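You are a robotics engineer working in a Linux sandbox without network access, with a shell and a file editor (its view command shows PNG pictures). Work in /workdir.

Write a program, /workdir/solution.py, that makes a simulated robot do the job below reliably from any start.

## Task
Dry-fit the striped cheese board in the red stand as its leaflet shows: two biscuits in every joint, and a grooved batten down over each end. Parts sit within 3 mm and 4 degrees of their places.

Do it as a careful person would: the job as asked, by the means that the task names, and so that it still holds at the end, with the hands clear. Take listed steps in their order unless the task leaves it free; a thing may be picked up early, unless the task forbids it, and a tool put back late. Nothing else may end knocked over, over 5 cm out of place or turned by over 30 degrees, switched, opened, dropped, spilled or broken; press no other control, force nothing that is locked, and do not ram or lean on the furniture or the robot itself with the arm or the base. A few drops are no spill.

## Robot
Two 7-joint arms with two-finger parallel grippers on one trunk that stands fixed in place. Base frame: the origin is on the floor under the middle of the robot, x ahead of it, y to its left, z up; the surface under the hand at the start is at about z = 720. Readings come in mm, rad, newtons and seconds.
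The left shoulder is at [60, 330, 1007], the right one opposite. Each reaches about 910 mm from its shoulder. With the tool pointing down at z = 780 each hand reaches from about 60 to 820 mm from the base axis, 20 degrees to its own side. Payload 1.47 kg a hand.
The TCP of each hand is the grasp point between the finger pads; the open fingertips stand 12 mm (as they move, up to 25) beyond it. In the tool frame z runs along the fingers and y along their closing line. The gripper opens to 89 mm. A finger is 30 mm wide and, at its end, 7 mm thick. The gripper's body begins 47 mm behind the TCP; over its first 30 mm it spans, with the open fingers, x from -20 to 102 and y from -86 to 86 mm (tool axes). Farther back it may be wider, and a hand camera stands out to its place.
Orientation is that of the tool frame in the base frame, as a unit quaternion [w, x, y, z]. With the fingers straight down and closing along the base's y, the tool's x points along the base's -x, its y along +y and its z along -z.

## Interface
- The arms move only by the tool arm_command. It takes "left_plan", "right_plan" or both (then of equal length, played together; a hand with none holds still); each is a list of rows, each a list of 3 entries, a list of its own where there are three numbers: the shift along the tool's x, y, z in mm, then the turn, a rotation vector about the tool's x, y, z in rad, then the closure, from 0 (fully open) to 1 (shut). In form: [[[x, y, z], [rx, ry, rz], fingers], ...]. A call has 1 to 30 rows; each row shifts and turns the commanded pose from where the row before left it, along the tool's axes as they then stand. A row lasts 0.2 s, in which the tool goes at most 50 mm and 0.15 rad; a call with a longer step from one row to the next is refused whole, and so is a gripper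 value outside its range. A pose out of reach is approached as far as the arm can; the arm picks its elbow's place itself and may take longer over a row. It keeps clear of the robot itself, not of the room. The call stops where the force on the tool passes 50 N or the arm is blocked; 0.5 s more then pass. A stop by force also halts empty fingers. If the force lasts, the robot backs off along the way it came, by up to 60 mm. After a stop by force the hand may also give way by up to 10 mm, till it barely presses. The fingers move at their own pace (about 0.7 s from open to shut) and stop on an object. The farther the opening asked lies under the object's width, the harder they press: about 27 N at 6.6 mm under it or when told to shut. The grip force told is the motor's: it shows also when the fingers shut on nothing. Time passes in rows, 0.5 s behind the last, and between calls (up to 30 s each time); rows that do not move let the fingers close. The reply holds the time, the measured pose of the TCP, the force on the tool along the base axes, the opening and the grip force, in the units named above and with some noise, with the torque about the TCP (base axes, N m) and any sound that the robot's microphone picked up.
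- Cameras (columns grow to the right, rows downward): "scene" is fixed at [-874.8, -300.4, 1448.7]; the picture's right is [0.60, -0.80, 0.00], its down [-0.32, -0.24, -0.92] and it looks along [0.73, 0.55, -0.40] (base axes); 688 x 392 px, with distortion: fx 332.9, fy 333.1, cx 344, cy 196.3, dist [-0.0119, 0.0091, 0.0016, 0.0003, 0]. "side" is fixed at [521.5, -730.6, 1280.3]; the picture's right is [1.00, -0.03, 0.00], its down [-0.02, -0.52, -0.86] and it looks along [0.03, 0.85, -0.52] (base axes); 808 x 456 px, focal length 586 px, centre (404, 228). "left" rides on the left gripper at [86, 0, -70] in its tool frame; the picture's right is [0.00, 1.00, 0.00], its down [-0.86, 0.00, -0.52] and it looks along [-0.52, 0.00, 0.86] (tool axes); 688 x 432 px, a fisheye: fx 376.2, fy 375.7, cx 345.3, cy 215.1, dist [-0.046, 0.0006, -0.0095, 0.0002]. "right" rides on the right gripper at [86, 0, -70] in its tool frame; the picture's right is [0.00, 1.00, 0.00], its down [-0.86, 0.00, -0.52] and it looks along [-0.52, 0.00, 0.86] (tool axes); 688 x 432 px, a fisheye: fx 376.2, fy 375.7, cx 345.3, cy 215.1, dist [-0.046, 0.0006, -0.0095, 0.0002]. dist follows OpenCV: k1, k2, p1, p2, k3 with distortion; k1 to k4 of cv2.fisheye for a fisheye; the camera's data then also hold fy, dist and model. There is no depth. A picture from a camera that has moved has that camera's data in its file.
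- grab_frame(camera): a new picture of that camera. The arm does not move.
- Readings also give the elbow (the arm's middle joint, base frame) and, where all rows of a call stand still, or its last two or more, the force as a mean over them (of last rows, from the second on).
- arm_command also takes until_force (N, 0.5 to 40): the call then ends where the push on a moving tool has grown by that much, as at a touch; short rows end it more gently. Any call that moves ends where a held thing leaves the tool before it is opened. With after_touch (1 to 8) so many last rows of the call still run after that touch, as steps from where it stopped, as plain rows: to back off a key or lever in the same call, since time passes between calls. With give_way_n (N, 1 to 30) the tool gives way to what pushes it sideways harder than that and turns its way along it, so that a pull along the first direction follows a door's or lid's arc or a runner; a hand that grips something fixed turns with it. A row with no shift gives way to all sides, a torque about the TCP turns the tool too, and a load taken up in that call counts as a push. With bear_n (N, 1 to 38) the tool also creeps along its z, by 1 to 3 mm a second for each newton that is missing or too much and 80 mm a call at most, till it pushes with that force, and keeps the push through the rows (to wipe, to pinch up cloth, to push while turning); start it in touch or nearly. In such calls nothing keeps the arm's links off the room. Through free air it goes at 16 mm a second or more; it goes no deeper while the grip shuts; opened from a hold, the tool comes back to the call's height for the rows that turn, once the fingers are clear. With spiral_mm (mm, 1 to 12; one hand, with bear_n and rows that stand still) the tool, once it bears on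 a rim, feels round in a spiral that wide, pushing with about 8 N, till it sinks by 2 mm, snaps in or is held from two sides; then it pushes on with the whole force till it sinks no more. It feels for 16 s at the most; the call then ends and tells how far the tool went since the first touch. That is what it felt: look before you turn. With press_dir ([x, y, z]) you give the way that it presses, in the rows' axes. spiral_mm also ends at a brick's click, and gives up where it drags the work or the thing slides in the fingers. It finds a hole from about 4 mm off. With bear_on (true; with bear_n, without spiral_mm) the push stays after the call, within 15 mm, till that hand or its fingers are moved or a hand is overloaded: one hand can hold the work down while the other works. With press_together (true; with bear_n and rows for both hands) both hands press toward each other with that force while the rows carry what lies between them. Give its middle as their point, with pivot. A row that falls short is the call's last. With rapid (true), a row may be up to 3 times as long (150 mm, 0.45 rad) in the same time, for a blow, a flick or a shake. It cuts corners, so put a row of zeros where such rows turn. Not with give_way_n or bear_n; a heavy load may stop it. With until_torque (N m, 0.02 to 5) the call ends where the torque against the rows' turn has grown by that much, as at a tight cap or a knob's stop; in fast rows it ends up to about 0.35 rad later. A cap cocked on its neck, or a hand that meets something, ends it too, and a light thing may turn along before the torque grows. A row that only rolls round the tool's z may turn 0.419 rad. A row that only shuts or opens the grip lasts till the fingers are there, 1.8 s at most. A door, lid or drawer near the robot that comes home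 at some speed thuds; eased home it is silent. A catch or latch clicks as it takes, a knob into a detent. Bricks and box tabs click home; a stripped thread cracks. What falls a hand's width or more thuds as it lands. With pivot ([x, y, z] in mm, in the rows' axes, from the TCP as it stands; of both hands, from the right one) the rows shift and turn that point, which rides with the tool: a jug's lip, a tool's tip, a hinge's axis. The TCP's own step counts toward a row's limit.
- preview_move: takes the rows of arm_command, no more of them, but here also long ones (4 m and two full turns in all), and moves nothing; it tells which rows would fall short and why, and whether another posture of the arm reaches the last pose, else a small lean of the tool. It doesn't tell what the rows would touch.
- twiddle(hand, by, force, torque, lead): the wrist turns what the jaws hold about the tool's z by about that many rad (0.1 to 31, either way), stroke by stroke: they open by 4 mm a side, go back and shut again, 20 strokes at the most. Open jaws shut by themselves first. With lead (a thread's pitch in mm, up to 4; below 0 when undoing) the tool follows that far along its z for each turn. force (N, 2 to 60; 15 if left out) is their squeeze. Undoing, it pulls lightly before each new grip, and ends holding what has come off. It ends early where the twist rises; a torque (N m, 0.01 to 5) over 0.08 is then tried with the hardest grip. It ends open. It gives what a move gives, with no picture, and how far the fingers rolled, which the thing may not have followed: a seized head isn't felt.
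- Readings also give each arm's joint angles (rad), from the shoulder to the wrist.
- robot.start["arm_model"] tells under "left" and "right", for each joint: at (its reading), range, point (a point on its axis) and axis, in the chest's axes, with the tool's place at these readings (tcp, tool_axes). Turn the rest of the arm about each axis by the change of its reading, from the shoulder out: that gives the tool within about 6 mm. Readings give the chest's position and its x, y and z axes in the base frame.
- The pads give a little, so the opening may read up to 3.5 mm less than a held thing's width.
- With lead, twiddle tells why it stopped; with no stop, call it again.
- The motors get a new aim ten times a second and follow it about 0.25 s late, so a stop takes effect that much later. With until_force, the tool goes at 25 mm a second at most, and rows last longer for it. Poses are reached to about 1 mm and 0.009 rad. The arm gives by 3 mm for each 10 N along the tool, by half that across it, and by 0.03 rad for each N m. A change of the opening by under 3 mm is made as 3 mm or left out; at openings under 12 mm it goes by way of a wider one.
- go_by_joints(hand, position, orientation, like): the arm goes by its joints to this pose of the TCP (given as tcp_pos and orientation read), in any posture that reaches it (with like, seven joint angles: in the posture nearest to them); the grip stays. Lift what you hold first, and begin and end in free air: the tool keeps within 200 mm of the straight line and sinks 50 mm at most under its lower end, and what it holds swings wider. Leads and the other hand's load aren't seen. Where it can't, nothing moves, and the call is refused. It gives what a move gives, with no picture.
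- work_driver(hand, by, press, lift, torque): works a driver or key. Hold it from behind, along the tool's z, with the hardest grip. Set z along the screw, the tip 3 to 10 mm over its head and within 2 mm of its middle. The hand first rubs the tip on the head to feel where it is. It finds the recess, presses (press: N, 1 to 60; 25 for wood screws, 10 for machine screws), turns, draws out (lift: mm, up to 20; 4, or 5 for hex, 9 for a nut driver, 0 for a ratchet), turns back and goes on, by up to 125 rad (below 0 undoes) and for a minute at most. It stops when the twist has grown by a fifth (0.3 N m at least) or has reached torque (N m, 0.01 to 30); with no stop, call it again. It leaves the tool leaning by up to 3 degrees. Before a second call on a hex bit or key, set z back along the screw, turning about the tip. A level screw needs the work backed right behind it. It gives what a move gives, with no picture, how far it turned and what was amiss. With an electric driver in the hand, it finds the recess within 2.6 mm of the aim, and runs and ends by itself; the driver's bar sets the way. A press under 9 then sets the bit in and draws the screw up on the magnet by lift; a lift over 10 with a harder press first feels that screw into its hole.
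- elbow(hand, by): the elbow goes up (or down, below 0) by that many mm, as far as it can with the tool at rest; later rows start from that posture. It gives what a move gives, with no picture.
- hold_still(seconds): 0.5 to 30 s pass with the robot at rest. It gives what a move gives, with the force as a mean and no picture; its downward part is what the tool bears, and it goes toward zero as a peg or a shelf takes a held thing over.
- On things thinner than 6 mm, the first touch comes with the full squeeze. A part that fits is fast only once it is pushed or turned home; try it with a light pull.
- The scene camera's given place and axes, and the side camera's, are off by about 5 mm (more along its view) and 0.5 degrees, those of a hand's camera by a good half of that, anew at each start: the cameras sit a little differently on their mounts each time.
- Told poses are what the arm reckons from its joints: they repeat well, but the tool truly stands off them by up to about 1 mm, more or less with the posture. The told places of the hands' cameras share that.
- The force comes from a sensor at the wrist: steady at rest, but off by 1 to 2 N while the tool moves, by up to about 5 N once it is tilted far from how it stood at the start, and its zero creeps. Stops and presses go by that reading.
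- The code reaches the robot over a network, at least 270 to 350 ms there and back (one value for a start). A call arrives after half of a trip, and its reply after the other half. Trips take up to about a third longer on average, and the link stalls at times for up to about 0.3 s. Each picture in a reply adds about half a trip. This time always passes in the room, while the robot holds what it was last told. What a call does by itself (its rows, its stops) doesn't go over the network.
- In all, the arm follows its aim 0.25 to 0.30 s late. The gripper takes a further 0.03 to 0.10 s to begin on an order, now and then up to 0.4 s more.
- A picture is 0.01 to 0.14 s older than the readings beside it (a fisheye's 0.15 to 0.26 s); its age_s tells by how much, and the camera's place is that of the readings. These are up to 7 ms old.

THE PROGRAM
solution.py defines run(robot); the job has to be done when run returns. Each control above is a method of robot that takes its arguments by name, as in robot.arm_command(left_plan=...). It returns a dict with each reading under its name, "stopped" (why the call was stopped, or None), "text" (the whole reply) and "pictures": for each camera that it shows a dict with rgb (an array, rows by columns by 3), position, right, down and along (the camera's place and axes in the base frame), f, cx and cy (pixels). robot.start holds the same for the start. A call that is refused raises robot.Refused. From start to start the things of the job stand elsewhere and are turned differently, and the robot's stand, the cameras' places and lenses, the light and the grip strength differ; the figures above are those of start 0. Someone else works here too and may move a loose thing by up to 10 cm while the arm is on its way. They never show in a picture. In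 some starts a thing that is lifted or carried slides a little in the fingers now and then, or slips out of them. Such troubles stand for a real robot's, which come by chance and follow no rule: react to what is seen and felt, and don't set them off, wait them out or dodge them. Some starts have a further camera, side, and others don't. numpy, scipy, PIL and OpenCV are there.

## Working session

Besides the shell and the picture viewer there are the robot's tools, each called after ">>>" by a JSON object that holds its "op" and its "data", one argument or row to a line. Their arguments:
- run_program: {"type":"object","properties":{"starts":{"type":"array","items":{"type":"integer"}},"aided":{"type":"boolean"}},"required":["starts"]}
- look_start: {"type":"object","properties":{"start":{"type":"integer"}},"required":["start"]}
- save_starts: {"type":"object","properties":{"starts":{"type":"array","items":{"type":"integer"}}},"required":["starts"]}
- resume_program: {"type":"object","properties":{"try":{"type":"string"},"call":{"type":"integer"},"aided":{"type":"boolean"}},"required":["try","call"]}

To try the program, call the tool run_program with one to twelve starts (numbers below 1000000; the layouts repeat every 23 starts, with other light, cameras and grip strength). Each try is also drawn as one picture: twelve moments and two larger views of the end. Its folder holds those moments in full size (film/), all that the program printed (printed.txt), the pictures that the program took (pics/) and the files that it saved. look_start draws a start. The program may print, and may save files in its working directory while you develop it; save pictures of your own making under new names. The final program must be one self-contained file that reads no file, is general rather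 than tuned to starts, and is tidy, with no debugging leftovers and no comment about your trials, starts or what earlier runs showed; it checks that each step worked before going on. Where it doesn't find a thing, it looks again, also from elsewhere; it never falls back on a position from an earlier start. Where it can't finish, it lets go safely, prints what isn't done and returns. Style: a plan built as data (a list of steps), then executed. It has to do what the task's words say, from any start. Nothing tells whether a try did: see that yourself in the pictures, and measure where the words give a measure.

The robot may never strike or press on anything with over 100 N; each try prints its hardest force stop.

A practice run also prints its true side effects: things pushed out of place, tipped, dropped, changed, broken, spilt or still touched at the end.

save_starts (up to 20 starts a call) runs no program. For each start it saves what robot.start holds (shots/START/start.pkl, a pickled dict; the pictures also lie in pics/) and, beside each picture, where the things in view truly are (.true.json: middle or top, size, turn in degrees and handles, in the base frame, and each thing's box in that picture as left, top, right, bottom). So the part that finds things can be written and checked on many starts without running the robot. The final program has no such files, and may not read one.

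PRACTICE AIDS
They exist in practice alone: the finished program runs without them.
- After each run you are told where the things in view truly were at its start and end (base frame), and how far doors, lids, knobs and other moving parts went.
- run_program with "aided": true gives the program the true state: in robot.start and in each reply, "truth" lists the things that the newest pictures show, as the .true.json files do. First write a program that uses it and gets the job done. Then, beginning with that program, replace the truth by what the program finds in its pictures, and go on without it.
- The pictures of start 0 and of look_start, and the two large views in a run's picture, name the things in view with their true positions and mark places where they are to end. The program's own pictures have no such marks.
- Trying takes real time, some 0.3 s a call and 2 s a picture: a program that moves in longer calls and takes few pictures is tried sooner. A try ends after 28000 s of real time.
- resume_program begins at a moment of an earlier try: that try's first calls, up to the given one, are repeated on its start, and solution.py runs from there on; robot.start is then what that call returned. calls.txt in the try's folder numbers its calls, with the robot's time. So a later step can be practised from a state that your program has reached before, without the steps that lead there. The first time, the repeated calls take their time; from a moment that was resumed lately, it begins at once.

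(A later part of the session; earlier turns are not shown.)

```bash
cd /workdir; for d in runs/03[012]_start*; do echo -n "$d: "; grep -A2 "take batten" $d/log.txt | grep "take batten\|feel" | sed -E 's/ +/ /g' | awk '{printf "%s | ", $0}' | sed -E 's/ ?[0-9]+ [0-9.]+ take batten/T/g; s/[0-9]+ [0-9.]+ feel//g; s/f \[[^]]*\] w [0-9.]+//g; s/tilt 0//g' | cut -c1-250; echo; done
```

```text
runs/030_start25: T [ 729.8 -210.5 811. ] yaw 90.1 right  |   False [-0.5 0.7 -0.4]  | T [ 799.2 -210.3 811. ] yaw 89.7 right  |   False [ 0.6 0. -0. ]  | T [569.9 28.8 805. ] yaw 60.8 left  |   False [-0.8 -0.1 -2. ]  | 

runs/030_start27: T [ 730.1 -210.8 811. ] yaw 89.7 right  |   False [-0.8 1.3 0.9]  | T [ 799.7 -210.1 811. ] yaw 89.5 right  |   False [ 0.1 -0. -0.1]  | T [ 906.5 -209.7 810.1] yaw 89.7 right  |   False [-0.2 0.5 1. ]  | 

runs/030_start29: T [ 730.1 -310. 811. ] yaw 89.0 right  |   False [-0.1 -0.4 0.2]  | T [ 602.2 -174.6 740. ] yaw 172.3 left  |   False [0.2 0.1 0.4]  | T [ 799.9 -308.9 811. ] yaw 89.7 right  |   False [ 0.1 0.1 -0.2]  | T [570.6 8.3 805. ] yaw -119.3 left  |   False

runs/030_start35: T [ 729.3 -310.5 811. ] yaw 89.0 right  |   False [ 0.2 0.1 -0.7]  | T [ 799.2 -311.1 811. ] yaw 89.7 right  |   False [ 1.7 0.5 -0.5]  | T [571.2 2.8 805. ] yaw -120.2 left  |   False [-0.8 0.2 -1.1]  | 

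runs/030_start39: T [ 730.2 -210.2 811. ] yaw 90.4 right  |   False [0.9 2.2 0.9]  | T [ 799.6 -210.5 811. ] yaw 89.9 right  |   False [1.2 0.3 0.3]  | T [571.4 29.1 805. ] yaw 60.1 left  |   False [ 0.2 -0.4 -0.5]  | 

runs/030_start44: T [ 729.6 -260.6 811. ] yaw 89.7 right  |   False [-0.3 -0.1 1.1]  | T [ 799.3 -260.1 811. ] yaw 89.9 right  |   False [-0.5 0.4 -2.1]  | T [565.6 1.3 805. ] yaw -119.6 left  |   False [-0.8 -0.1 -0.7]  | 

runs/030_start45: T [ 730. -361. 811.] yaw 89.4 right  |   False [ 0.1 -0.2 -1.3]  | T [ 799.7 -361.5 811. ] yaw 90.2 right  |   False [ 0.9 -0.4 -0.8]  | T [ 912. -359.3 813.8] yaw 90.2 right  |   False [-0.5 0.6 0.6]  | 

runs/030_start47: T [ 730.1 -360.6 811. ] yaw 88.7 right  |   False [-0.2 -0.4 -1.2]  | T [ 799.4 -360. 811. ] yaw 90.3 right  |   False [-1. -0.4 -0.2]  | T [570.5 -17.8 805. ] yaw -120.7 left  |   False [-0.8 0. -1.6]  | 

runs/030_start48: T [ 730.7 -210.3 811. ] yaw 89.9 right  |   False [-0.1 0.4 0. ]  | T [ 799.8 -209.8 811. ] yaw 89.7 right  |   False [-1.3 -0.3 0. ]  | T [571. 29.5 805. ] yaw 31.0 left  |   False [-1.7 0.9 -2. ]  | 

runs/030_start50: T [ 730.3 -210.5 811. ] yaw 90.6 right  |   False [-1.2 1.2 -1. ]  | T [ 800.2 -210.3 811. ] yaw 89.8 right  |   False [ 0.4 -0.1 0. ]  | T [569.1 28.7 805. ] yaw 59.9 left  |   False [-0.3 0. -0.5]  | 

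runs/031_start51: T [ 730.2 -260.1 811. ] yaw 88.6 right  |   False [0.8 0.1 0.1]  | T [ 800.2 -259.7 811. ] yaw 89.9 right  |   False [ 0.7 0.2 -0.2]  | T [590.8 -1.3 805. ] yaw 29.7 left  |   False [-0. 0.4 0.5]  | 

runs/031_start52: T [ 729.6 -310.8 811. ] yaw 89.4 right  |   False [-1.4 0.6 -1.2]  | T [ 710.7 -228.3 805. ] yaw 89.4 right  |   False [ 0.1 -0.3 -0.8]  | T [ 799.5 -310.3 811. ] yaw 90.3 right  |   False [0.9 0.1 0.5]  | T [569.7 -19.4 805. ] yaw -120.0 left  |   F

runs/031_start53: T [ 729.6 -209.4 811. ] yaw 90.1 right  |   False [-0.2 0.6 0.9]  | T [ 799.2 -210.2 811. ] yaw 90.2 right  |   False [0.2 0. 0.4]  | T [ 766.1 -109.8 736.3] yaw 71.6 right  |   False [ 0.8 0.3 -0.2]  | 

runs/031_start54: T [ 729.6 -310.4 811. ] yaw 89.4 right  |   False [-1.6 -0.2 -1. ]  | T [ 799.5 -309.8 811. ] yaw 89.5 right  |   False [0.7 0.8 0.6]  | T [ 912.3 -308.6 815.8] yaw 90.2 right  |   False [-0.1 -0.1 0.5]  | 

runs/031_start55: T [ 729.5 -310.6 811. ] yaw 88.9 right  |   False [ 0.7 -0.2 -0.3]  | T [ 799.6 -310.3 811. ] yaw 89.4 right  |   False [-0.4 0.1 -0.1]  | T [570.6 0.6 805. ] yaw -119.8 left  |   False [-1. -0.1 1.1]  | 

runs/031_start56: T [ 730.4 -311.1 811. ] yaw 89.8 right  |   False [ 0.2 -0.4 -0.2]  | T [ 799.8 -311.1 811. ] yaw 89.1 right  |   False [ 0.5 -0.3 -0. ]  | T [568.2 -0.2 805. ] yaw -119.8 left  |   False [ 0.3 0.3 -0.6]  | 

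runs/031_start57: T [ 730. -410.6 811. ] yaw 90.8 right  |   False [ 0.7 -0.5 0.3]  | T [ 563.2 -168. 805. ] yaw 0.4 right  |   False [-0.3 -0.3 -0.4]  | T [ 561.2 -170.2 805. ] yaw 0.6 right  |   False [-0.5 -0. -1.2]  | T [ 567.7 -168.3 805. ] yaw 0.2 right  |   Fal

runs/031_start58: T [ 729.7 -310.3 811. ] yaw 89.4 right  |   False [-1.6 -0.2 -0.5]  | T [ 799.6 -310.8 811. ] yaw 89.5 right  |   False [1.3 0.9 0. ]  | T [571.2 1.9 805. ] yaw -119.9 left  |   False [-2.8 -0.2 0.1]  | 

runs/031_start59: T [ 730. -260.9 811. ] yaw 89.6 right  |   False [-2.4 0.8 0.7]  | T [ 799.5 -260.7 811. ] yaw 89.9 right  |   False [-0.2 0.3 -0. ]  | T [571. 1.8 805. ] yaw -120.0 left  |   False [ 0.5 -0.6 -1.3]  | 

runs/031_start60: T [ 730. -310. 811.] yaw 89.6 right  |   False [-1.7 1. -0.4]  | T [ 799.7 -309.5 811. ] yaw 89.9 right  |   False [0.5 0.9 0.2]  | T [571.2 21.2 805. ] yaw -120.8 left  |   False [-1.3 -0.1 -2. ]  | 

runs/031_start61: T [ 730.3 -210.7 811. ] yaw 90.7 right  |   False [-1.7 1. -0.3]  | T [ 800.1 -210.5 811. ] yaw 90.0 right  |   False [-0.4 -0. 0. ]  | T [567.9 28.2 805. ] yaw 59.9 left  |   False [ 0.7 -0.6 0.4]  | 

runs/031_start62: T [ 730.6 -210.4 811. ] yaw 90.3 right  |   False [ 0.1 -0.1 0.5]  | T [ 800. -210. 811.] yaw 89.7 right  |   False [1.3 0.1 1. ]  | T [570. 26.8 805. ] yaw 60.0 left  |   False [ 0.5 0.1 -1.3]  | 

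runs/032_start54: T [ 729.8 -310.2 811. ] yaw 88.3 right  |   False [ 1.3 0.5 -0.4]  | T [ 799.7 -310.2 811. ] yaw 89.4 right  |   False [ 0.4 0.1 -0. ]  | T [570.4 -29.1 805. ] yaw -119.9 left  |   False [ 0. -0.3 -1.3]  | 

runs/032_start57: T [ 730.3 -410.7 811. ] yaw 90.7 right  |   True [-12.1 2.3 69.6]  | T [ 730.1 -411. 811. ] yaw 91.1 right  |   True [-10.9 3.1 69.7]  | 

runs/032_start63: T [ 729.4 -260.6 811. ] yaw 89.1 right  |   False [-0.1 -0.7 -0.6]  | T [ 799.5 -260.6 811. ] yaw 88.7 right  |   False [0.4 0.2 0.4]  | T [570.1 0.8 805. ] yaw -119.2 left  |   False [-2.3 0. -0.6]  | 

runs/032_start64: T [ 730.6 -311.4 811. ] yaw 89.3 right  |   False [-0.2 0.2 -0.4]  | T [ 800. -310.5 811. ] yaw 89.9 right  |   False [0.9 0.4 0. ]  | T [569. -0.4 805. ] yaw -119.6 left  |   False [ 0.3 -0.8 -0.4]  | 

runs/032_start65: T [ 779.3 -308.8 811. ] yaw 89.6 right  |   False [0.8 0. 1.5]  | T [609.5 -70.9 805. ] yaw 91.2 right  |   False [-0. 0.2 0.5]  | T [ 849.2 -309.4 811. ] yaw 89.4 right  |   False [-1.3 1. 0.6]  | T [609.9 0.4 805. ] yaw 29.6 left  |   False [-0.1 0

runs/032_start66: T [ 729.6 -260.6 811. ] yaw 88.9 right  |   False [ 0.3 0.3 -0.6]  | T [ 799.6 -260.6 811. ] yaw 89.4 right  |   False [0.2 0.4 0.6]  | T [568.8 21.1 805. ] yaw -120.0 left  |   False [-0.9 -0.6 0.5]  | T [561.3 -2.5 805. ] yaw -0.6 left  |   False [

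runs/032_start67: T [ 729. -258.9 811. ] yaw 89.8 right  |   False [-1.7 0.7 -1.1]  | T [ 799.3 -258.3 811. ] yaw 89.8 right  |   False [-1.1 -1.2 -1.2]  | T [570.7 -0.5 805. ] yaw -120.1 left  |   False [-0.4 -1.2 0.1]  | 

runs/032_start68: T [ 729.7 -360.3 811. ] yaw 90.4 right  |   False [ 0.4 0.2 -1.7]  | T [ 831.8 -237.5 729. ] yaw 79.9 right  |   False [ 0.3 -0.2 0.1]  | T [591.3 41.4 729. ] yaw 170.0 left  |   False [0.3 0.4 0.3]  | T [ 799.4 -360.8 811. ] yaw 90.4 right  |   Fals

runs/032_start69: T [ 729.9 -260.4 811. ] yaw 89.3 right  |   False [-1.2 0.2 0. ]  | T [ 800. -260.3 811. ] yaw 89.5 right  |   False [1.1 0.1 0.6]  | T [570.6 -0.1 805. ] yaw -119.6 left  |   False [0.5 0.1 0.7]  | 

runs/032_start70: T [ 729.7 -361.3 811. ] yaw 87.3 right  |   False [-0.1 -0.2 -1. ]  | T [ 800. -360.8 811. ] yaw 89.3 right  |   False [ 0.8 1.1 -1.7]  | T [570.4 3.6 805. ] yaw -119.7 left  |   False [-0.7 1.5 -1.8]  | 

runs/032_start71: T [ 729.9 -211.3 811. ] yaw 89.8 right  |   False [-1.4 1.2 -0.3]  | T [ 799.2 -210.8 811. ] yaw 89.8 right  |   False [-0.8 0.2 -0.5]  | T [568.1 28.9 805. ] yaw 60.2 left  |   False [-0.4 -1.3 0.2]  | 

runs/032_start72: T [ 729.6 -410.5 811. ] yaw 91.0 right  |   True [-9.3 3.5 72.2]  | T [ 730. -410.7 811. ] yaw 90.5 right  |   True [-10.4 4. 72.6]  | 
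```

```bash
cd /workdir; grep -A32 "take batten \[799.5 -309.8\|take batten \[ 799.5 -309.8" runs/031_start54/log.txt | grep -v "fit batten" | sed -E 's/ +/ /g' | cut -c1-170; echo; grep -n "take batten" -A12 runs/030_start27/log.txt | grep -v "fit batten" | sed -E 's/ +/ /g' | cut -c1-170 | tail -32
```

```text
 398 794.6 take batten [ 799.5 -309.8 811. ] yaw 89.5 right tilt 0
 399 797.4 feel False [0.7 0.8 0.6] f [ 0. -0.3 1.2] w 38.4
 400 798.7 shut w 26.0 f [ 0.1 -0.3 1.2] err [0.6 0.9 0.8]
 401 800.5 ! arm_command {} stopped in row 3 (right hand): the held thing left the tool; the comma []
 401 800.5 MISHAP in play the batten has left the right hand
 401 800.5 RECOVER right [ 790.4 -309.2 940.4] az0 pi0 le25 w 0.0
 404 806.4 travel right [ 579.4 -349.9 1020. ] az0 pi0 le42 miss 1.0 q [ 0.6 -0.3 -0.7 2.5 -0.5 0.2 0.3]
 406 809.4 travel right [ 579.7 -120.1 1019.8] az0 pi0 le42 miss 0.8 q [ 0.6 -0.1 -0.1 2.2 -0.8 0.4 1.1]
 410 816.6 travel left [ 579.4 400.8 1019.8] az0 pi0 le42 miss 1.2 q [-0.3 -0.2 0.2 2.4 0.5 0.2 -0.6]
 412 819.6 travel left [ 579.1 170.9 1020.5] az0 pi0 le42 miss 1.5 q [-0.7 -0.3 1. 2.4 0. 0.2 0.4]
 414 825.1 travel left [ 689.2 331.5 1009.9] az0 pi0 le36 miss 1.9 q [-0.9 0.2 0.9 2. -0.4 0.4 0.3]
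 416 828.5 travel left [518.6 60.6 980.3] az0 pi0 le30 miss 1.9 q [-0.7 -0.2 1.3 2.2 -0.1 0.5 0.7]
 419 834.9 travel right [ 689.7 -250. 1039.5] az0 pi0 le36 miss 0.8 q [ 0.7 0.2 -0.6 1.9 -0. 0.4 0.2]
 421 837.6 travel right [ 519.3 -250.3 979.9] az0 pi0 le30 miss 1.1 q [ 0.6 -0.3 -0.4 2.5 -0.5 0.5 0.6]
 422 837.6 find batten [ 892.6 -309.6 800.5] like 0.74
 422 837.6 SURVEY stand [725.8 0.1 730. ] 90.2 [('batF', [893.0, -310.0, 800.0], 53)]
 422 837.6 STEP left batten
 423 852.0 travel right [ 800.8 -312. 876.3] az1 pi0 le62 miss 0.6 q [ 0.3 0.8 -0.5 1.8 -0.3 -0.6 0.6]
 425 854.8 travel right [ 841.2 -364.7 893.7] az2 pi30 le38 miss 1.3 q [-0.8 1.2 1.1 1.3 -0.7 0.5 0.2]
 427 857.7 travel right [ 839.1 -311.6 916.9] az2 pi0 le18 miss 1.4 q [-0.2 1.2 0.8 0.7 -0.8 1.2 0.2]
 429 860.5 travel right [ 838.3 -257.6 893.5] az1 pi-30 le38 miss 1.1 q [-0.1 0.9 0.5 1.2 -1.4 0.8 0.8]
 430 860.5 find batten [ 911.1 -308.6 810.2] like 0.76

290: 242 424.0 take batten [ 730.1 -210.8 811. ] yaw 89.7 right tilt 0
291- 243 428.4 feel False [-0.8 1.3 0.9] f [-2.4 1.7 -1.6] w 30.0
292- 244 429.7 shut w 18.2 f [-2.3 1.7 -1.5] err [-0.9 1.2 0.8]
293- 246 433.8 travel right [ 682.1 -22.8 1061.9] az90 pi0 le54 miss 1.8 q [ 0. 0.6 0.3 1.2 0.8 1.2 -1.6]
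301- 247 433.8 fit stave pic 247 d[-0.9 1.2 -0. ] r[-0. 0. -5.] q1.00 
302- 247 433.8 fit stand pic 247 d[0.3 2. 0. ] r[-0. -0. -6.] q1.00 
--
331: 264 468.1 take batten [ 799.7 -210.1 811. ] yaw 89.5 right tilt 0
332- 265 471.0 feel False [ 0.1 -0. -0.1] f [-0.3 1.4 -0.4] w 38.3
333- 266 472.5 shut w 26.1 f [-0.2 1.5 -0.1] err [ 0.3 -0.2 0.4]
334- 268 474.8 ! arm_command {} stopped in row 1 (right hand): the held thing left the tool; the comma []
335- 268 474.8 MISHAP in play the batten has left the right hand
336- 268 474.8 RECOVER right [ 789. -210.1 943.6] az-1 pi0 le25 w 0.0
337- 271 481.0 travel right [ 580.1 -350.2 1019.6] az0 pi0 le42 miss 0.7 q [ 0.6 -0.3 -0.6 2.5 -0.5 0.2 0.3]
338- 273 483.9 travel right [ 580. -120.7 1019.5] az0 pi0 le42 miss 1.1 q [ 0.5 -0.1 -0.1 2.2 -0.8 0.4 1. ]
339- 277 491.1 travel left [ 580.6 400.5 1020.5] az0 pi0 le42 miss 1.2 q [ 0.2 -0.2 -0.4 2.4 0.1 0.2 -0.2]
340- 279 494.1 travel left [ 580.1 171. 1020.6] az0 pi0 le42 miss 1.4 q [-0.1 -0.2 0.4 2.3 -0.5 0.3 0.8]
341- 281 499.2 travel left [ 690.4 331. 1010.6] az0 pi0 le36 miss 1.7 q [-0.2 0.1 0.2 2. -0.1 0.4 0. ]
342- 283 502.6 travel left [520.3 61. 979.9] az0 pi0 le30 miss 1.3 q [ 0.2 -0.1 0.4 2.2 -0.5 0.6 1. ]
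343- 286 508.9 travel right [ 689.6 -249.9 1039.7] az0 pi0 le36 miss 0.5 q [ 0.6 0.1 -0.5 1.9 -0. 0.5 0.2]
--
373: 302 547.6 take batten [ 906.5 -209.7 810.1] yaw 89.7 right tilt 0
374- 303 550.3 feel False [-0.2 0.5 1. ] f [-0.7 2.9 -0.5] w 37.6
375- 304 551.8 shut w 26.1 f [-0.7 2.9 -0.6] err [-0.2 0.5 1.2]
376- 306 558.7 travel right [551.1 -27. 855.4] az-121 pi-5 le-46 miss 0.8 q [0.4 0.3 0.1 2.2 1.6 0.4 1.2]
377- 307 562.5 travel left [564.4 115.8 942.2] az-56 pi-49 le59 miss 1.3 q [ 0. 0.3 -0. 2.1 1.5 1.2 -1.4]
378- 309 565.5 travel left [549. 87.5 976.2] az-29 pi-30 le36 miss 0.8 q [ 0.2 -0. 0.1 2.3 1.1 0.6 -0.9]
```

```bash
cd /workdir; grep -n "STEP right batten" runs/032_start65/log.txt | head -1; awk '/STEP right batten/{f=1} f' runs/032_start65/log.txt | grep -v "travel\|settle\|posture\|! arm" | awk '/fit batten/{c++; last=$0; next} {if(c){print "   (" c " fits) " last; c=0} print}' | sed -E 's/ +/ /g' | cut -c1-150 | head -120
```

```text
302: 260  492.3 STEP right batten
 260 492.3 STEP right batten
 260 492.3 ASIDE batten [ 778. -310. 811.]
 (13 fits) 265 502.6 fit batten pic 265 d[-0.6 -0.1 0.1] r[-0. -1. 11.] q0.69 
 265 502.6 take batten [ 779.3 -308.8 811. ] yaw 89.6 right tilt 0
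 266 505.4 feel False [0.8 0. 1.5] f [ 0.5 0.3 -0.3] w 38.0
 267 506.6 shut w 26.1 f [0.6 0.3 0. ] err [ 0.8 -0.1 2. ]
 270 515.0 feel True [ 0.1 -1. 5.8] f [0.6 0.3 0.1] w 26.1
 272 517.5 SETDOWN batten [609.3 -71.6 805. ] up[-0.0, 0.0, 1.0] yaw90
 (13 fits) 276 525.4 fit batten pic 276 d[-1.3 0.6 0.6] r[ 4. -0. -6.] q1.00 
 276 525.4 take batten [609.5 -70.9 805. ] yaw 91.2 right tilt 0
 277 530.2 feel False [-0. 0.2 0.5] f [ 0.4 -0.1 0.8] w 29.9
 278 531.5 shut w 18.0 f [ 0.3 -0.3 1. ] err [-0.3 0.3 0.4]
 (7 fits) 281 535.2 fit batten pic 281 d[-4.4 0.2 -3.2] r[ -0. -0. -15.] q0.25 
 281 535.2 fit stave pic 281 d[ 0.3 0.1 -0.1] r[-0. 0. 5.] q0.91 
 281 535.2 fit stave pic 281 d[ 0.2 0.2 -0. ] r[-0. 0. 5.] q0.91 
 281 535.2 fit stand pic 281 d[ 1.3 1.8 -0. ] r[ 0. 0. -1.] q1.00 
 281 535.2 aim [ 1.3 -0.8 0. ] 6 over 1.0
 285 547.9 feel False [-1.1 0.9 -1.9] f [ 0.2 -0.1 0.2] w 18.0
 285 547.9 lower -> 14.1
 289 554.7 feel True [ 0.4 -0.8 18. ] f [-0.5 0.1 0.3] w 18.0
 289 554.7 lower -> 12.4
 293 561.9 feel True [ 0.2 -0.2 17.5] f [-0.6 -0.5 0.1] w 18.0
 293 561.9 lower -> 11.8
 296 568.2 feel True [ 1.1 -0.6 8.4] f [0.3 0. 1.4] w 18.0
 296 568.2 lower -> 2.6
 300 573.6 fit stand pic 300 d[1.1 1.3 0.9] r[ 0. -1. 2.] q1.00 
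 (1 fits) 300 573.6 fit batten pic 300 d[-0. -0.5 1.6] r[ 1. 1. -9.] q1.00 
 300 573.6 check [-0. -0.5 -0. ]
 300 573.6 STEP left batten
 300 573.6 ASIDE batten [ 848. -310. 811.]
 (25 fits) 306 584.5 fit batten pic 306 d[-0.2 -0.3 1. ] r[ 1. 1. 10.] q0.75 
 306 584.5 take batten [ 849.2 -309.4 811. ] yaw 89.4 right tilt 0
 307 587.3 feel False [-1.3 1. 0.6] f [0.8 0.2 0.1] w 38.3
 308 588.5 shut w 26.4 f [0.8 0.2 0. ] err [-1.4 1. 0.8]
 311 597.4 feel True [0.3 2.2 5.9] f [ 0.4 -0.4 0.5] w 26.1
 313 599.9 SETDOWN batten [609.9 1.5 805. ] up[-0.0, -0.0, 1.0] yaw29
 (13 fits) 318 610.6 fit batten pic 318 d[-0.2 0.1 -1.5] r[ 2. -1. 11.] q0.95 
 318 610.6 take batten [609.9 0.4 805. ] yaw 29.6 left tilt 0
 319 615.4 feel False [-0.1 0.7 -0.3] f [-6.7 1.6 -1.3] w 29.6
 320 616.9 shut w 18.0 f [-6.7 1.4 -1.3] err [-0.2 0.6 -0.3]
 (7 fits) 326 630.3 fit batten pic 326 d[-8.5 0.4 10.6] r[-0. 0. 0.] q0.50 
 326 630.3 MISHAP in take_aim the batten has slid in the fingers
 326 630.3 RECOVER left [ 731.4 127.1 1045.1] az-90 pi0 le68 w 18.0
 326 630.3 PUTBACK
 332 649.5 feel True [-0.5 0.3 11.6] f [-4.9 0.8 -1.3] w 18.0
 334 652.5 SETDOWN batten [609.5 0.1 805. ] up[0.0, -0.0, 1.0] yaw0
 345 670.8 SURVEY stand [775.6 -1. 730. ] 89.9 [('bat', [612.0, 2.0, 805.0], 1)]
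 345 670.8 STEP left batten
 (12 fits) 348 681.5 fit batten pic 348 d[ 1.3 -7.5 3.6] r[ 2. 2. 101.] q0.44 
 348 681.5 ASIDE batten [616.2 -0.2 805. ]
 (25 fits) 358 706.3 fit batten pic 358 d[-0.2 -0.5 -0.1] r[ 0. 0. -13.] q1.00 
 358 706.3 take batten [613.2 0.6 805. ] yaw 0.7 right tilt 0
 359 710.6 feel False [-0.8 0.3 1.3] f [0.9 0.4 0.4] w 29.6
 360 711.8 shut w 18.0 f [0.8 0.4 0.5] err [-0.7 0.2 1.6]
 363 717.8 feel True [-0.9 0.6 6.1] f [1. 0.7 0.8] w 18.0
 365 720.5 SETDOWN batten [609.5 0.9 805. ] up[0.0, 0.0, 1.0] yaw0
 (12 fits) 368 727.9 fit batten pic 368 d[ 3.1 -2.9 2.9] r[ 2. 0. 316.] q0.44 
 368 727.9 MISHAP in fit no hand can fit the batten
 368 727.9 RECOVER left [542.4 -2.2 914.6] az0 pi0 le68 w 30.4
 380 749.2 SURVEY stand [775.6 -1. 730. ] 89.9 [('bat', [610.0, 0.0, 805.0], 1)]
 380 749.2 STEP left batten
 (12 fits) 383 759.7 fit batten pic 383 d[ 1.3 -7. 1.3] r[ 2. 4. -238.] q0.50 
 383 759.7 ASIDE batten [612.1 -0.9 805. ]
 (25 fits) 391 781.1 fit batten pic 391 d[ 0.5 -0.1 -1.1] r[-0. -0. 14.] q0.88 
 391 781.1 take batten [609.4 -1. 805. ] yaw -1.1 left tilt 0
 392 785.3 feel False [-0.5 -0.6 -1.1] f [-3.2 0.4 -1.1] w 29.6
 393 786.8 shut w 18.0 f [-3.3 0.4 -1. ] err [-0.7 -0.5 -0.9]
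 396 792.6 feel True [-1. -0.8 5.9] f [-3.5 0.8 -0.7] w 18.0
 398 795.3 SETDOWN batten [609. -0.9 805. ] up[-0.0, -0.0, 1.0] yaw0
 (12 fits) 400 798.0 fit batten pic 400 d[-2. -5.8 2. ] r[ 4. 1. 111.] q0.25 
 400 798.0 MISHAP in fit the batten is not where it was seen
 400 798.0 RECOVER left [542.5 -3.3 915.9] az0 pi0 le68 w 30.4
 412 819.0 SURVEY stand [775.6 -1. 730. ] 89.9 [('bat', [610.0, 0.0, 805.0], 1)]
 412 819.0 STEP left batten
 (12 fits) 415 829.1 fit batten pic 415 d[-1.5 -5.3 1.5] r[ 3. 1. 201.] q0.38 
 415 829.1 MISHAP in fit the batten is not where it was seen
 415 829.1 RECOVER left [543.2 -3.3 915.1] az1 pi0 le68 w 29.6
 435 866.2 find batten [609.7 0.6 805.4] like 1.08
 435 866.2 SURVEY stand [775.6 -1. 730. ] 89.9 [('batF', [610.0, 1.0, 805.0], 10)]
 435 866.2 STEP left batten
 443 888.5 find batten [609. 0.1 805.2] like 1.31
 (18 fits) 443 888.5 fit batten pic 437 d[ 4.2 -3.6 -1.7] r[ 6. 3. 19.] q0.60 
 443 888.5 sharpened d[-1.1 0.3 -0.2] r[ 2. -5. -66.] like 1.28
 443 888.5 STUDIED batten [610.1 -0.1 805. ] up[0.0, 0.0, 1.0] yaw0
 448 909.0 take batten [610.1 -0.1 805. ] yaw 0.4 left tilt 0
 449 911.7 feel False [0.3 0.5 0.2] f [-5. 1. -1.6] w 29.6
 450 912.9 shut w 18.0 f [-5. 1. -1.6] err [0. 0. 0.]
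 (7 fits) 456 924.5 fit batten pic 456 d[-8. 0.7 7.5] r[-1. 0. 6.] q0.58 
 456 924.5 MISHAP in take_aim the batten has slid in the fingers
 456 924.5 RECOVER left [ 730.7 127.4 1044.8] az-90 pi0 le68 w 18.0
 456 924.5 PUTBACK
 462 944.1 feel True [-0.3 0.2 11.8] f [-4.9 0.9 -1. ] w 18.0
 464 947.0 SETDOWN batten [609.7 0.3 805. ] up[0.0, 0.0, 1.0] yaw0
 483 981.5 find batten [614. 1.2 805.4] like 1.10
 483 981.5 SURVEY stand [775.6 -1. 730. ] 89.9 [('batF', [614.0, 1.0, 805.0], 4)]
 483 981.5 STEP left batten
 491 1003.1 find batten [614. -0. 805.1] like 1.24
 (18 fits) 491 1003.1 fit batten pic 485 d[-4.2 3.3 -1.6] r[-4. -3. 31.] q0.54 
 491 1003.1 sharpened d[ 0.5 0.6 -0.1] r[ -3. 7. -56.] like 1.26
 491 1003.1 STUDIED batten [614.5 0.6 805. ] up[0.0, 0.0, 1.0] yaw0
 496 1024.3 take batten [614.5 0.6 805. ] yaw 0.8 left tilt 0
 497 1027.0 feel False [ 0.8 -0.2 0. ] f [-5.2 1.3 -1.8] w 29.6
 498 1028.2 shut w 18.0 f [-5.4 1.4 -1.5] err [ 0.7 -0. 0.1]
 (7 fits) 504 1040.1 fit batten pic 504 d[-8. 0.7 9.9] r[-1. 0. 3.] q0.58 
 504 1040.1 MISHAP in take_aim the batten has slid in the fingers
 504 1040.1 RECOVER left [ 730.5 126.5 1045. ] az-90 pi0 le68 w 18.0
 504 1040.1 PUTBACK
 510 1059.3 feel True [-0.2 -0.3 12.5] f [-5. 1.5 -1.2] w 18.0
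 512 1062.3 SETDOWN batten [609.7 49.6 805. ] up[-0.0, -0.0, 1.0] yaw0
 522 1078.8 SURVEY stand [775.6 -1. 730. ] 89.9 [('bat', [614.0, 52.0, 805.0], -1)]
 522 1078.8 STEP left batten
 (13 fits) 527 1092.3 fit batten pic 527 d[ 0.7 0.6 -0.8] r[ 3. -0. -0.] q1.00 
 527 1092.3 take batten [613. 49.3 805. ] yaw -0.8 left tilt 0
 528 1097.1 feel False [0.1 0.1 0.6] f [-5.1 1.2 -2. ] w 29.6
 529 1098.3 shut w 18.0 f [-5.1 1.2 -1.9] err [-0. 0.2 0.5]
 (7 fits) 535 1109.9 fit batten pic 535 d[-7.2 0.7 7.9] r[-1. 0. -6.] q0.42 
 535 1109.9 MISHAP in take_aim the batten has slid in the fingers
 535 1109.9 RECOVER left [ 730.7 127.6 1045.7] az-90 pi0 le68 w 18.0
 535 1109.9 PUTBACK
 541 1129.4 feel True [-0. -0.1 11.7] f [-5.5 1.3 -1.4] w 18.0
```

```bash
cd /workdir; cat src/12_edges.py; cat dev/fits.py
```

```text
# ---------------------------------------------------------------- fitting shapes to the edges in pictures

EDGE_NOISE = 0.25  # pixels


def facing(pieces, eye):
    """Edge pieces (middle, half span, outward direction) with that direction made square to the line of sight."""
    normal = np.cross(pieces[:, 1], pieces[:, 0] - eye)
    normal /= np.linalg.norm(normal, axis=1, keepdims=True)
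    normal *= np.where(np.sum(normal * pieces[:, 2], axis=1) < 0, -1.0, 1.0)[:, None]
    return np.stack([pieces[:, 0], pieces[:, 1], normal], axis=1)


def cut_edge(start, end, count, *directions):
    """An edge as short pieces: rows of middle, half span and the directions given."""
    ends = np.linspace(start, end, count + 1)
    return [[(a + b) / 2, (b - a) / 2, *directions] for a, b in zip(ends, ends[1:])]


class Shape:
    """A prism: its section runs anticlockwise in the first two of the axes named, and piece tells how long the
    pieces of its edges are along each of its own axes."""

    def __init__(self, size, section, axes, piece):
        self.half = np.array(size, float) / 2
        rise = UP * self.half[axes[2]]
        corners = np.array([[*point, 0.0] for point in section])
        sides = np.roll(corners, -1, axis=0) - corners
        sides /= np.linalg.norm(sides, axis=1, keepdims=True)
        normals = np.cross(sides, UP)
        sharp = np.sum(sides * np.roll(sides, 1, axis=0), axis=1) < 0.8
        pieces = []
        for i, (corner, side, normal) in enumerate(zip(corners, sides, normals)):
            j = (i + 1) % len(corners)
            start, end = corner + side * sharp[i], corners[j] - side * sharp[j]
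            for way in (1, -1):
                count = math.ceil(np.linalg.norm(end - start) / piece[axes[np.abs(side).argmax()]])
                pieces += cut_edge(start + way * rise, end + way * rise, count, normal, way * UP)
            if sharp[i] and np.cross(sides[i - 1], side)[2] > 0:
                count = math.ceil(2 * rise[2] / piece[axes[2]])
                pieces += cut_edge(corner - rise + UP, corner + rise - UP, count, normal, normals[i - 1])
        self.pieces = np.array(pieces)[..., np.argsort(axes)]

    def box(self, pose):
        return Box(pose, self.half)

    def only(self, wanted):
        """The shape with just those edge pieces whose middles pass a test."""
        shape = copy.copy(self)
        shape.pieces = self.pieces[wanted(*self.pieces[:, 0].T)]
        return shape

    def edges(self, view, pose, floor):
        """The pieces that border a face turned to the camera and lie above the floor."""
        eye = pose.to_local(view.camera.p)
        middle, span, first, second = self.pieces.transpose(1, 0, 2)
        sight = (eye - middle) / np.linalg.norm(eye - middle, axis=1, keepdims=True)
        shown = np.maximum(np.sum(first * sight, axis=1), np.sum(second * sight, axis=1)) > 0.2
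        shown &= pose.to_base(middle)[:, 2] > floor
        return facing(np.stack([middle, span, first + second], axis=1)[shown], eye)


def both_ends(half_section):
    return [*half_section, *[(-u, -v) for u, v in half_section]]


def stave_section():
    (x, y), (tip, tongue) = STAVE[:2] / 2, (STAVE[0] / 2 + TONGUE[0], TONGUE[1] / 2)
    return both_ends([(x, -y), (x, -tongue), (tip, -tongue), (tip, tongue), (x, tongue), (x, y)])


def biscuit_section():
    x, z = BISCUIT[[0, 2]] / 2
    radius = (x * x + z * z) / (2 * z)
    angles = np.linspace(1, -1, 9)[:-1] * math.asin(x / radius)
    return both_ends([(radius * math.sin(a), radius * math.cos(a) + z - radius) for a in angles])


def batten_section():
    (x, y), lip, floor, groove = BATTEN[:2] / 2, BATTEN[0] / 2 - LIP_CHAMFER, BATTEN[0] / 2 - GROOVE[0], GROOVE[1] / 2
    return [(lip, y), (-x, y), (-x, -y), (lip, -y), (lip, -groove), (floor, -groove), (floor, groove), (lip, groove)]


STAND_SHAPE = Shape(STAND, both_ends([STAND[:2] * (0.5, -0.5), STAND[:2] / 2]), (0, 1, 2), (20.0, 9.0, 20.0))
STAVE_SHAPE = Shape(STAVE + [2 * TONGUE[0], 0, 0], stave_section(), (0, 1, 2), (12.0, 2.5, 12.0))
BISCUIT_SHAPE = Shape(BISCUIT, biscuit_section(), (0, 2, 1), (10.0, 4.0, 10.0))
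BATTEN_SHAPE = Shape(BATTEN, batten_section(), (0, 1, 2), (4.5, 4.5, 12.0))
BATTEN_OUTLINE = Shape(BATTEN, both_ends([BATTEN[:2] * (0.5, -0.5), BATTEN[:2] / 2]), (0, 1, 2), (4.5, 4.5, 12.0))
BATTEN_END = BATTEN_SHAPE.only(lambda x, y, z: (z > BATTEN[2] / 2 - 1) & ((x < 1 - BATTEN[0] / 2) | (abs(y) > BATTEN[1] / 2 - 1)))


class Profiles:
    """Colour contrast across each edge piece, as a function of the offset from it."""

    STEP = 0.15

    def __init__(self, view, pose, pieces, reach, brighter_outside=False):
        self.view, self.pieces = view, pieces
        self.middle = pose.to_base(pieces[:, 0])
        span, self.normal = pieces[:, 1] @ pose.R.T, pieces[:, 2] @ pose.R.T
        margin = 8
        count = int(reach / self.STEP) + margin
        offsets = np.arange(-count, count + 1) * self.STEP
        along = np.linspace(-0.92, 0.92, 13)
        points = (self.middle[:, None, None] + along[:, None, None] * span[:, None, None]
                  + offsets[:, None] * self.normal[:, None, None])
        colours, seen = view.sample(points)
        slope = gaussian_filter1d(colours.mean(1), 2.5, axis=1, order=1) / self.STEP
        contrast = np.maximum(slope.sum(2), 0) / 1.7 if brighter_outside else np.linalg.norm(slope, axis=2)
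        self.seen = minimum_filter1d(seen.all(1), 9, axis=1)[:, margin:-margin]
        self.contrast = contrast[:, margin:-margin] * self.seen
        self.offsets = offsets[margin:-margin]

    def support(self, shifts):
        """How well the pieces lie on edges when they are offset by each row of shifts."""
        value = np.log1p(self.contrast / 6.0)
        index = np.clip(np.round((shifts - self.offsets[0]) / self.STEP).astype(int), 0, len(self.offsets) - 1)
        return value[np.arange(len(value)), index].sum(-1)

    def peaks(self, least=3.0):
        """The pieces that show an edge, and the pixel at which each shows it."""
        c = self.contrast
        is_peak = np.zeros(c.shape, bool)
        is_peak[:, 1:-1] = ((c[:, 1:-1] >= c[:, :-2]) & (c[:, 1:-1] > c[:, 2:])
                            & self.seen[:, :-2] & self.seen[:, 2:])
        weighted = c * is_peak * np.exp(-(self.offsets / self.offsets[-1]) ** 2)
        rows = np.flatnonzero(weighted.max(1) > least)
        best = weighted[rows].argmax(1)
        before, top, after = (c[rows, best + k] for k in (-1, 0, 1))
        offset = self.offsets[best] + self.STEP * 0.5 * (before - after) / (before - 2 * top + after - 1e-9)
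        return self.pieces[rows], self.view.project(self.middle[rows] + offset[:, None] * self.normal[rows])

    def in_sight(self):
        return self.pieces[self.seen[:, len(self.offsets) // 2]]


def edge_gaps(view, camera, pose, pieces, pixels):
    """Distance in pixels by which found edges lie outside the projected pieces."""
    middle = pieces[:, 0]
    a, b, c = view.project(pose.to_base([middle, middle + 0.05 * pieces[:, 1], middle + 0.2 * pieces[:, 2]]), camera)
    across = (b - a)[:, ::-1] * [1, -1]
    across /= np.linalg.norm(across, axis=1, keepdims=True) + 1e-12
    across *= np.sign(np.sum(across * (c - a), axis=1))[:, None]
    return np.sum(across * (pixels - a), axis=1)


def solve(gaps, leeway):
    """Robust least squares: the parameters, each held near zero by its leeway, that close the gaps."""
    leeway = np.asarray(leeway, float)

    def residuals(x):
        gap = gaps(x * leeway) / EDGE_NOISE
        return np.concatenate([np.sign(gap) * 2.0 * np.sqrt(np.log1p(gap * gap / 4.0) + 1e-12), x])

    plain = least_squares(lambda x: np.concatenate([gaps(x * leeway) / EDGE_NOISE, x]),
                          np.zeros(len(leeway)), loss="soft_l1", f_scale=2.0, max_nfev=25).x
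    return least_squares(residuals, plain, max_nfev=25).x * leeway


def best_step(sights, pose, slack, size):
    """Coarse search, within the slack, for the shift and turn with most edge support."""
    counts = np.minimum(np.ceil(slack / np.repeat([0.6, 0.6 / size], 3)), [45, 20, 20, 20, 20, 20]).astype(int)
    steps = np.stack(np.meshgrid(*[np.linspace(-s, s, 2 * n + 1) for s, n in zip(slack, counts)]), -1).reshape(-1, 6)
    score = -0.3 * np.sum((steps / np.maximum(slack, 1e-9)) ** 2, axis=1)
    for view, pieces in sights:
        effect = np.hstack([pieces[:, 2], np.cross(pieces[:, 0], pieces[:, 2])])
        score += Profiles(view, pose, pieces, (np.abs(effect) @ slack).max() + 1.0).support(steps @ effect.T)
    return steps[score.argmax()]


def locate(views, shape, guess, slack, leeway, floor=BENCH_Z + 2, whole=True):
    """Moves a guessed pose onto the edges seen.

    Slack is how far to search and leeway how far the guess is trusted, as shifts and turns in its own axes.
    Returns the pose and the share of the edges in sight that were found, lengthwise or crosswise, whichever is less.
    Unless the whole pose is asked for, the ends may be out of sight.
    """
    def sights(pose):
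        pairs = [(view, shape.edges(view, pose, floor)) for view in views]
        return [(view, pieces) for view, pieces in pairs if len(pieces)]

    slack = np.array(slack, float)
    step = best_step(sights(guess), guess, slack, shape.half.max())
    for reach in (1.5, 1.2, 0.9):
        pose, searched = guess.nudged(step), step * (slack > 0)
        profiles = [Profiles(view, pose, pieces, reach) for view, pieces in sights(pose)]
        found = [(profile.view, *profile.peaks()) for profile in profiles]
        if not found:
            return guess, 0.0

        def gaps(x):
            moved = guess.nudged(searched + x[:6])
            return np.concatenate([edge_gaps(view, view.camera, moved, pieces, pixels) - x[6]
                                   for view, pieces, pixels in found])

        change = solve(gaps, [*leeway, 0.2])
        step = searched + change[:6]
    matched = np.concatenate([pieces for _, pieces, _ in found])[np.abs(gaps(change)) < 1.2]
    in_sight = np.concatenate([profile.in_sight() for profile in profiles])
    found, sought = (np.bincount(np.abs(pieces[:, 1, 0]) > 1e-6, minlength=2) for pieces in (matched, in_sight))
    crosswise, lengthwise = found / np.maximum(sought, 1)
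    if not whole and (crosswise < 0.4 or sought[0] < 2):
        return guess.nudged(step * [0, 1, 1, 1, 1, 1]), lengthwise * (sought[1] > 5)
    return guess.nudged(step), min(crosswise, lengthwise)


def best_fit(fits):
    return max(fits, key=lambda fit: fit[1])


def edge_strength(views, shape, pose, floor=BENCH_Z + 2):
    """How sharply the pictures show the edges of a thing at this pose."""
    sights = [(view, shape.edges(view, pose, floor)) for view in views]
    return sum(np.log1p(Profiles(view, pose, pieces, 0.45).contrast.max(1) / 6.0).sum() for view, pieces in sights if len(pieces))


def locate_resting(views, shape, guess, shift, twist, floor=BENCH_Z + 2, whole=True):
    """Locates a thing that rests at a known height and may only be shifted, and twisted about the vertical."""
    upright = np.abs(guess.R[2]) > 0.7
    slack = [*np.where(upright, 0.0, shift), *np.where(upright, twist, 0.0)]
    leeway = [*np.where(upright, 1.0, 2.0), *np.where(upright, max(twist, 0.004) / 2, 0.002)]
    return locate(views, shape, guess, slack, leeway, floor, whole)


def locate_top(views, shape, guess, shift, twist, whole=True):
    """Locates a resting thing by the edges of its top alone."""
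    return locate_resting(views, shape, guess, shift, twist, shape.box(guess).corners()[:, 2].max() - 6.0, whole)


def locate_held(view, shape, expected):
    """Locates a gripped thing, which can only have slid in the plane of the finger pads. The camera sees just the tip
    of a biscuit and the upper end of a batten."""
    if shape is BISCUIT_SHAPE:
        pose, share = locate([view], shape, expected, [8, 0, 0, 0, 0, 0], [4, 0.5, 0.3, 0.003, 0.003, 0.005])
        return pose if share > 0.4 else expected, 1.0
    if shape is BATTEN_SHAPE:
        views, guesses = [view.uncovered()], [expected.raised(-drop) for drop in range(0, 50, 8)]
        fits = [locate(views, BATTEN_END, guess, [8, 0, 4, 0, 0, 0], [4, 0.5, 4, 0.002, 0.002, 0.01]) for guess in guesses]
        return max(fits, key=lambda fit: edge_strength(views, BATTEN_END, fit[0]))
    pose, share = best_fit(locate([view], shape, expected, [along, 0.6, 9, 0, 0, 0], [5, 0.5, 3, 0.003, 0.003, 0.005], whole=whole)
                           for along, whole in ((10, False), (2, True)))
    slid = abs(expected.to_local(pose.p)[0]) > 1.5 or expected.p[2] - pose.p[2] > 2.5
    return pose if slid else expected, share


def rolled_fits(views, shape, guess, degrees, across, along):
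    """The poses of a thing that may lie anyhow, located once for each of these rolls about its length."""
    length = shape.half == shape.half.max()
    for roll in np.radians(degrees):
        pose = guess * Pose(R=turn(length * roll))
        pose = locate(views, shape, pose, [*~length * across, *length * 0.2], [1, 1, 1, 0.05, 0.05, 0.05], 0.0)[0]
        yield locate(views, shape, pose, [*length * along, *~length * 3.0 / shape.half.max()], [2, 2, 2, 0.1, 0.1, 0.1], 0.0)[0]


def mean_edge_strength(views, shape, pose):
    return edge_strength(views, shape, pose, 0.0) / sum(len(shape.edges(view, pose, 0.0)) for view in views)


def locate_offered(views, shape, expected):
    """Locates a thing in the other hand. A biscuit that is held by its tips may have rolled, a long part slid."""
    rolls, shares = ((0, 20, -20, 40, -40), (0,)) if shape is BISCUIT_SHAPE else ((0,), (0, 0.35, -0.35, 0.7, -0.7))
    guesses = [expected * Pose(share * shape.half * (shape.half > 50)) for share in shares]
    poses = [expected, *[pose for guess in guesses for pose in rolled_fits(views, shape, guess, rolls, 6.0, shape.half.max() / 5)]]
    return max(poses, key=lambda pose: mean_edge_strength(views, shape, pose))


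# dev/fits.py RUN i j ... : overlays of logged fits ; importable helpers
exec(open('/workdir/dev/env.py').read())
SH={'stand':STAND_SHAPE,'stave':STAVE_SHAPE,'biscuit':BISCUIT_SHAPE,'batten':BATTEN_SHAPE}
def loadfits(run):
    d=glob.glob(f'/workdir/runs/{run}')[0]; F=pickle.load(open(d+'/fits.pkl','rb')); fs=runpics(d)
    calls=[int(l.split()[0]) for l in open(d+'/calls.txt') if 'grab_frame' in l]
    own=sorted(pickle.load(open(d+'/truth.pkl','rb')))
    if len(own)<len(calls): calls=own; fs=fs[-len(own):]
    for f in F:
        f['file']=fs[calls.index(f['n'])] if f['n'] in calls else None
    return F
def fview(f):
    v=View(loadpic(f['file']),Pose(*f['cam'])); 
    if 'clear' in f: c=cv2.imdecode(f['clear'],0).astype(np.float32); v.clear=np.where(c==255,np.inf,2*c).astype(np.float32)
    else: v.clear=np.where(np.unpackbits(f['hidden']).reshape(v.clear.shape),80,np.inf).astype(np.float32)
    return v
def crop(im,v,p,s,w=600,h=700):
    u=v.project(p)*s; x=int(np.clip(u[0]-w/2,0,im.shape[1]-w)); y=int(np.clip(u[1]-h/2,0,max(0,im.shape[0]-h))); return im[y:y+h,x:x+w]
def overlay(F,n,s=2,w=500,h=860):
    im=None
    for f in F:
        if f['n']==n:
            v=fview(f); im=draw(v,Pose(*f['pose']),SH[f['shape']],im,s=s,floor=f['floor']); p=f['pose'][0]
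    im=crop(im,v,p,s,w,h).copy(); cv2.putText(im,str(n),(5,20),0,.7,(255,255,0),2); return im
if __name__=='__main__':
    F=loadfits(sys.argv[1]); s=int(os.environ.get('S',2))
    save(hst([overlay(F,int(n),s,int(os.environ.get('W',450)),int(os.environ.get('H',860))) for n in sys.argv[2:]]),'a')
```

```bash
cd /workdir; grep " 326 " runs/032_start65/log.txt | cut -c1-150; awk '/STEP right batten/{f=1} f' runs/032_start65/log.txt | grep -v "travel\|settle\|posture\|! arm" | awk '/fit batten/{c++; last=$0; next} {if(c){print "   (" c " fits) " last; c=0} print}' | sed -E 's/ +/ /g' | cut -c1-150 | grep -B1 "slid\|aim" | tail -30; awk '/STEP right batten/{f=1} f' runs/032_start65/log.txt | grep travel | tail -8 | cut -c1-150
```

```text
 326  630.3       fit batten pic 326 d[-4.6  0.8  5.4] r[-1.  0.  6.] q0.92 
 326  630.3       fit batten pic 326 d[-2.4  0.3  9.9] r[-0.  0.  5.] q0.83 
 326  630.3       fit batten pic 326 d[6.2 0.2 3.9] r[-0. -0.  5.] q0.50 
 326  630.3       fit batten pic 326 d[-4.1  0.8  4.6] r[-1.  0.  2.] q0.50 
 326  630.3       fit batten pic 326 d[-3.9  0.8 12. ] r[-1.  0.  5.] q0.50 
 326  630.3       fit batten pic 326 d[-8.4  0.4  2.6] r[-0.  0.  1.] q0.50 
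 326  630.3       fit batten pic 326 d[-8.5  0.4 10.6] r[-0.  0.  0.] q0.50 
 326  630.3    MISHAP in take_aim the batten has slid in the fingers
 326  630.3 RECOVER left [ 731.4  127.1 1045.1] az-90 pi0 le68 w 18.0
 326  630.3 PUTBACK
 281 535.2 fit stand pic 281 d[ 1.3 1.8 -0. ] r[ 0. 0. -1.] q1.00 
 281 535.2 aim [ 1.3 -0.8 0. ] 6 over 1.0
--
 (7 fits) 326 630.3 fit batten pic 326 d[-8.5 0.4 10.6] r[-0. 0. 0.] q0.50 
 326 630.3 MISHAP in take_aim the batten has slid in the fingers
--
 (7 fits) 456 924.5 fit batten pic 456 d[-8. 0.7 7.5] r[-1. 0. 6.] q0.58 
 456 924.5 MISHAP in take_aim the batten has slid in the fingers
--
 (7 fits) 504 1040.1 fit batten pic 504 d[-8. 0.7 9.9] r[-1. 0. 3.] q0.58 
 504 1040.1 MISHAP in take_aim the batten has slid in the fingers
--
 (7 fits) 535 1109.9 fit batten pic 535 d[-7.2 0.7 7.9] r[-1. 0. -6.] q0.42 
 535 1109.9 MISHAP in take_aim the batten has slid in the fingers
--
 (7 fits) 589 1241.0 fit batten pic 589 d[-8.2 0.6 10.5] r[ -1. 0. -19.] q0.67 
 589 1241.0 MISHAP in take_aim the batten has slid in the fingers
--
 (7 fits) 640 1367.2 fit batten pic 640 d[-5.7 -0.1 -2.3] r[ 0. 0. 20.] q0.58 
 640 1367.2 MISHAP in take_aim the batten has slid in the fingers
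--
 (7 fits) 688 1483.6 fit batten pic 688 d[-9.7 0.5 11.7] r[-1. 0. 7.] q0.58 
 688 1483.6 MISHAP in take_aim the batten has slid in the fingers
--
 (7 fits) 742 1618.8 fit batten pic 742 d[-8.5 0.7 10.8] r[-1. 0. 11.] q0.58 
 742 1618.8 MISHAP in take_aim the batten has slid in the fingers
--
 773 1688.3 fit stand pic 773 d[0. 0.8 0. ] r[-0. -0. -3.] q0.00 
 773 1688.3 aim [-0. -0.6 -0. ] -3 over -0.9
 764 1670.3     travel left [588.   51.1 921.2] az0 pi0 le68 miss 0.4 q [ 0.3  0.2  0.4  2.2 -2.1  0.7  2.5]
 772 1688.3     travel left [ 730.2  127.3 1046.3] az-90 pi0 le68 miss 1.0 q [ 0.   0.8 -0.1  1.   1.3  1.6 -1.8]
 797 1738.5     travel left [771.1 171.7 929.3] az-88 pi0 le68 miss 1.9 q [-0.1  1.1 -0.   0.8  1.2  1.5 -1.9]
 803 1753.5     travel right [ 771.9 -166.8  923.3] az88 pi0 le68 miss 0.4 q [-0.1  1.1 -0.1  0.8  1.2  1.5 -1.9]
 805 1755.8     travel right [ 727.  -166.8  923.3] az88 pi0 le68 miss 0.3 q [-0.1  0.9 -0.1  1.2  1.2  1.4 -2.1]
 807 1758.1     travel right [ 773.6 -131.9  929.8] az88 pi0 le68 miss 0.8 q [-0.   1.1 -0.   0.8  1.2  1.4 -1.9]
 817 1776.2     travel right [ 771.9 -167.8  923.8] az87 pi0 le68 miss 1.7 q [-0.1  1.1  0.   0.8  1.2  1.5 -1.9]
 820 1785.2     travel left [771.2 171.5 928.5] az-88 pi0 le68 miss 1.2 q [-0.1  1.1 -0.   0.8  1.2  1.5 -1.9]
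```

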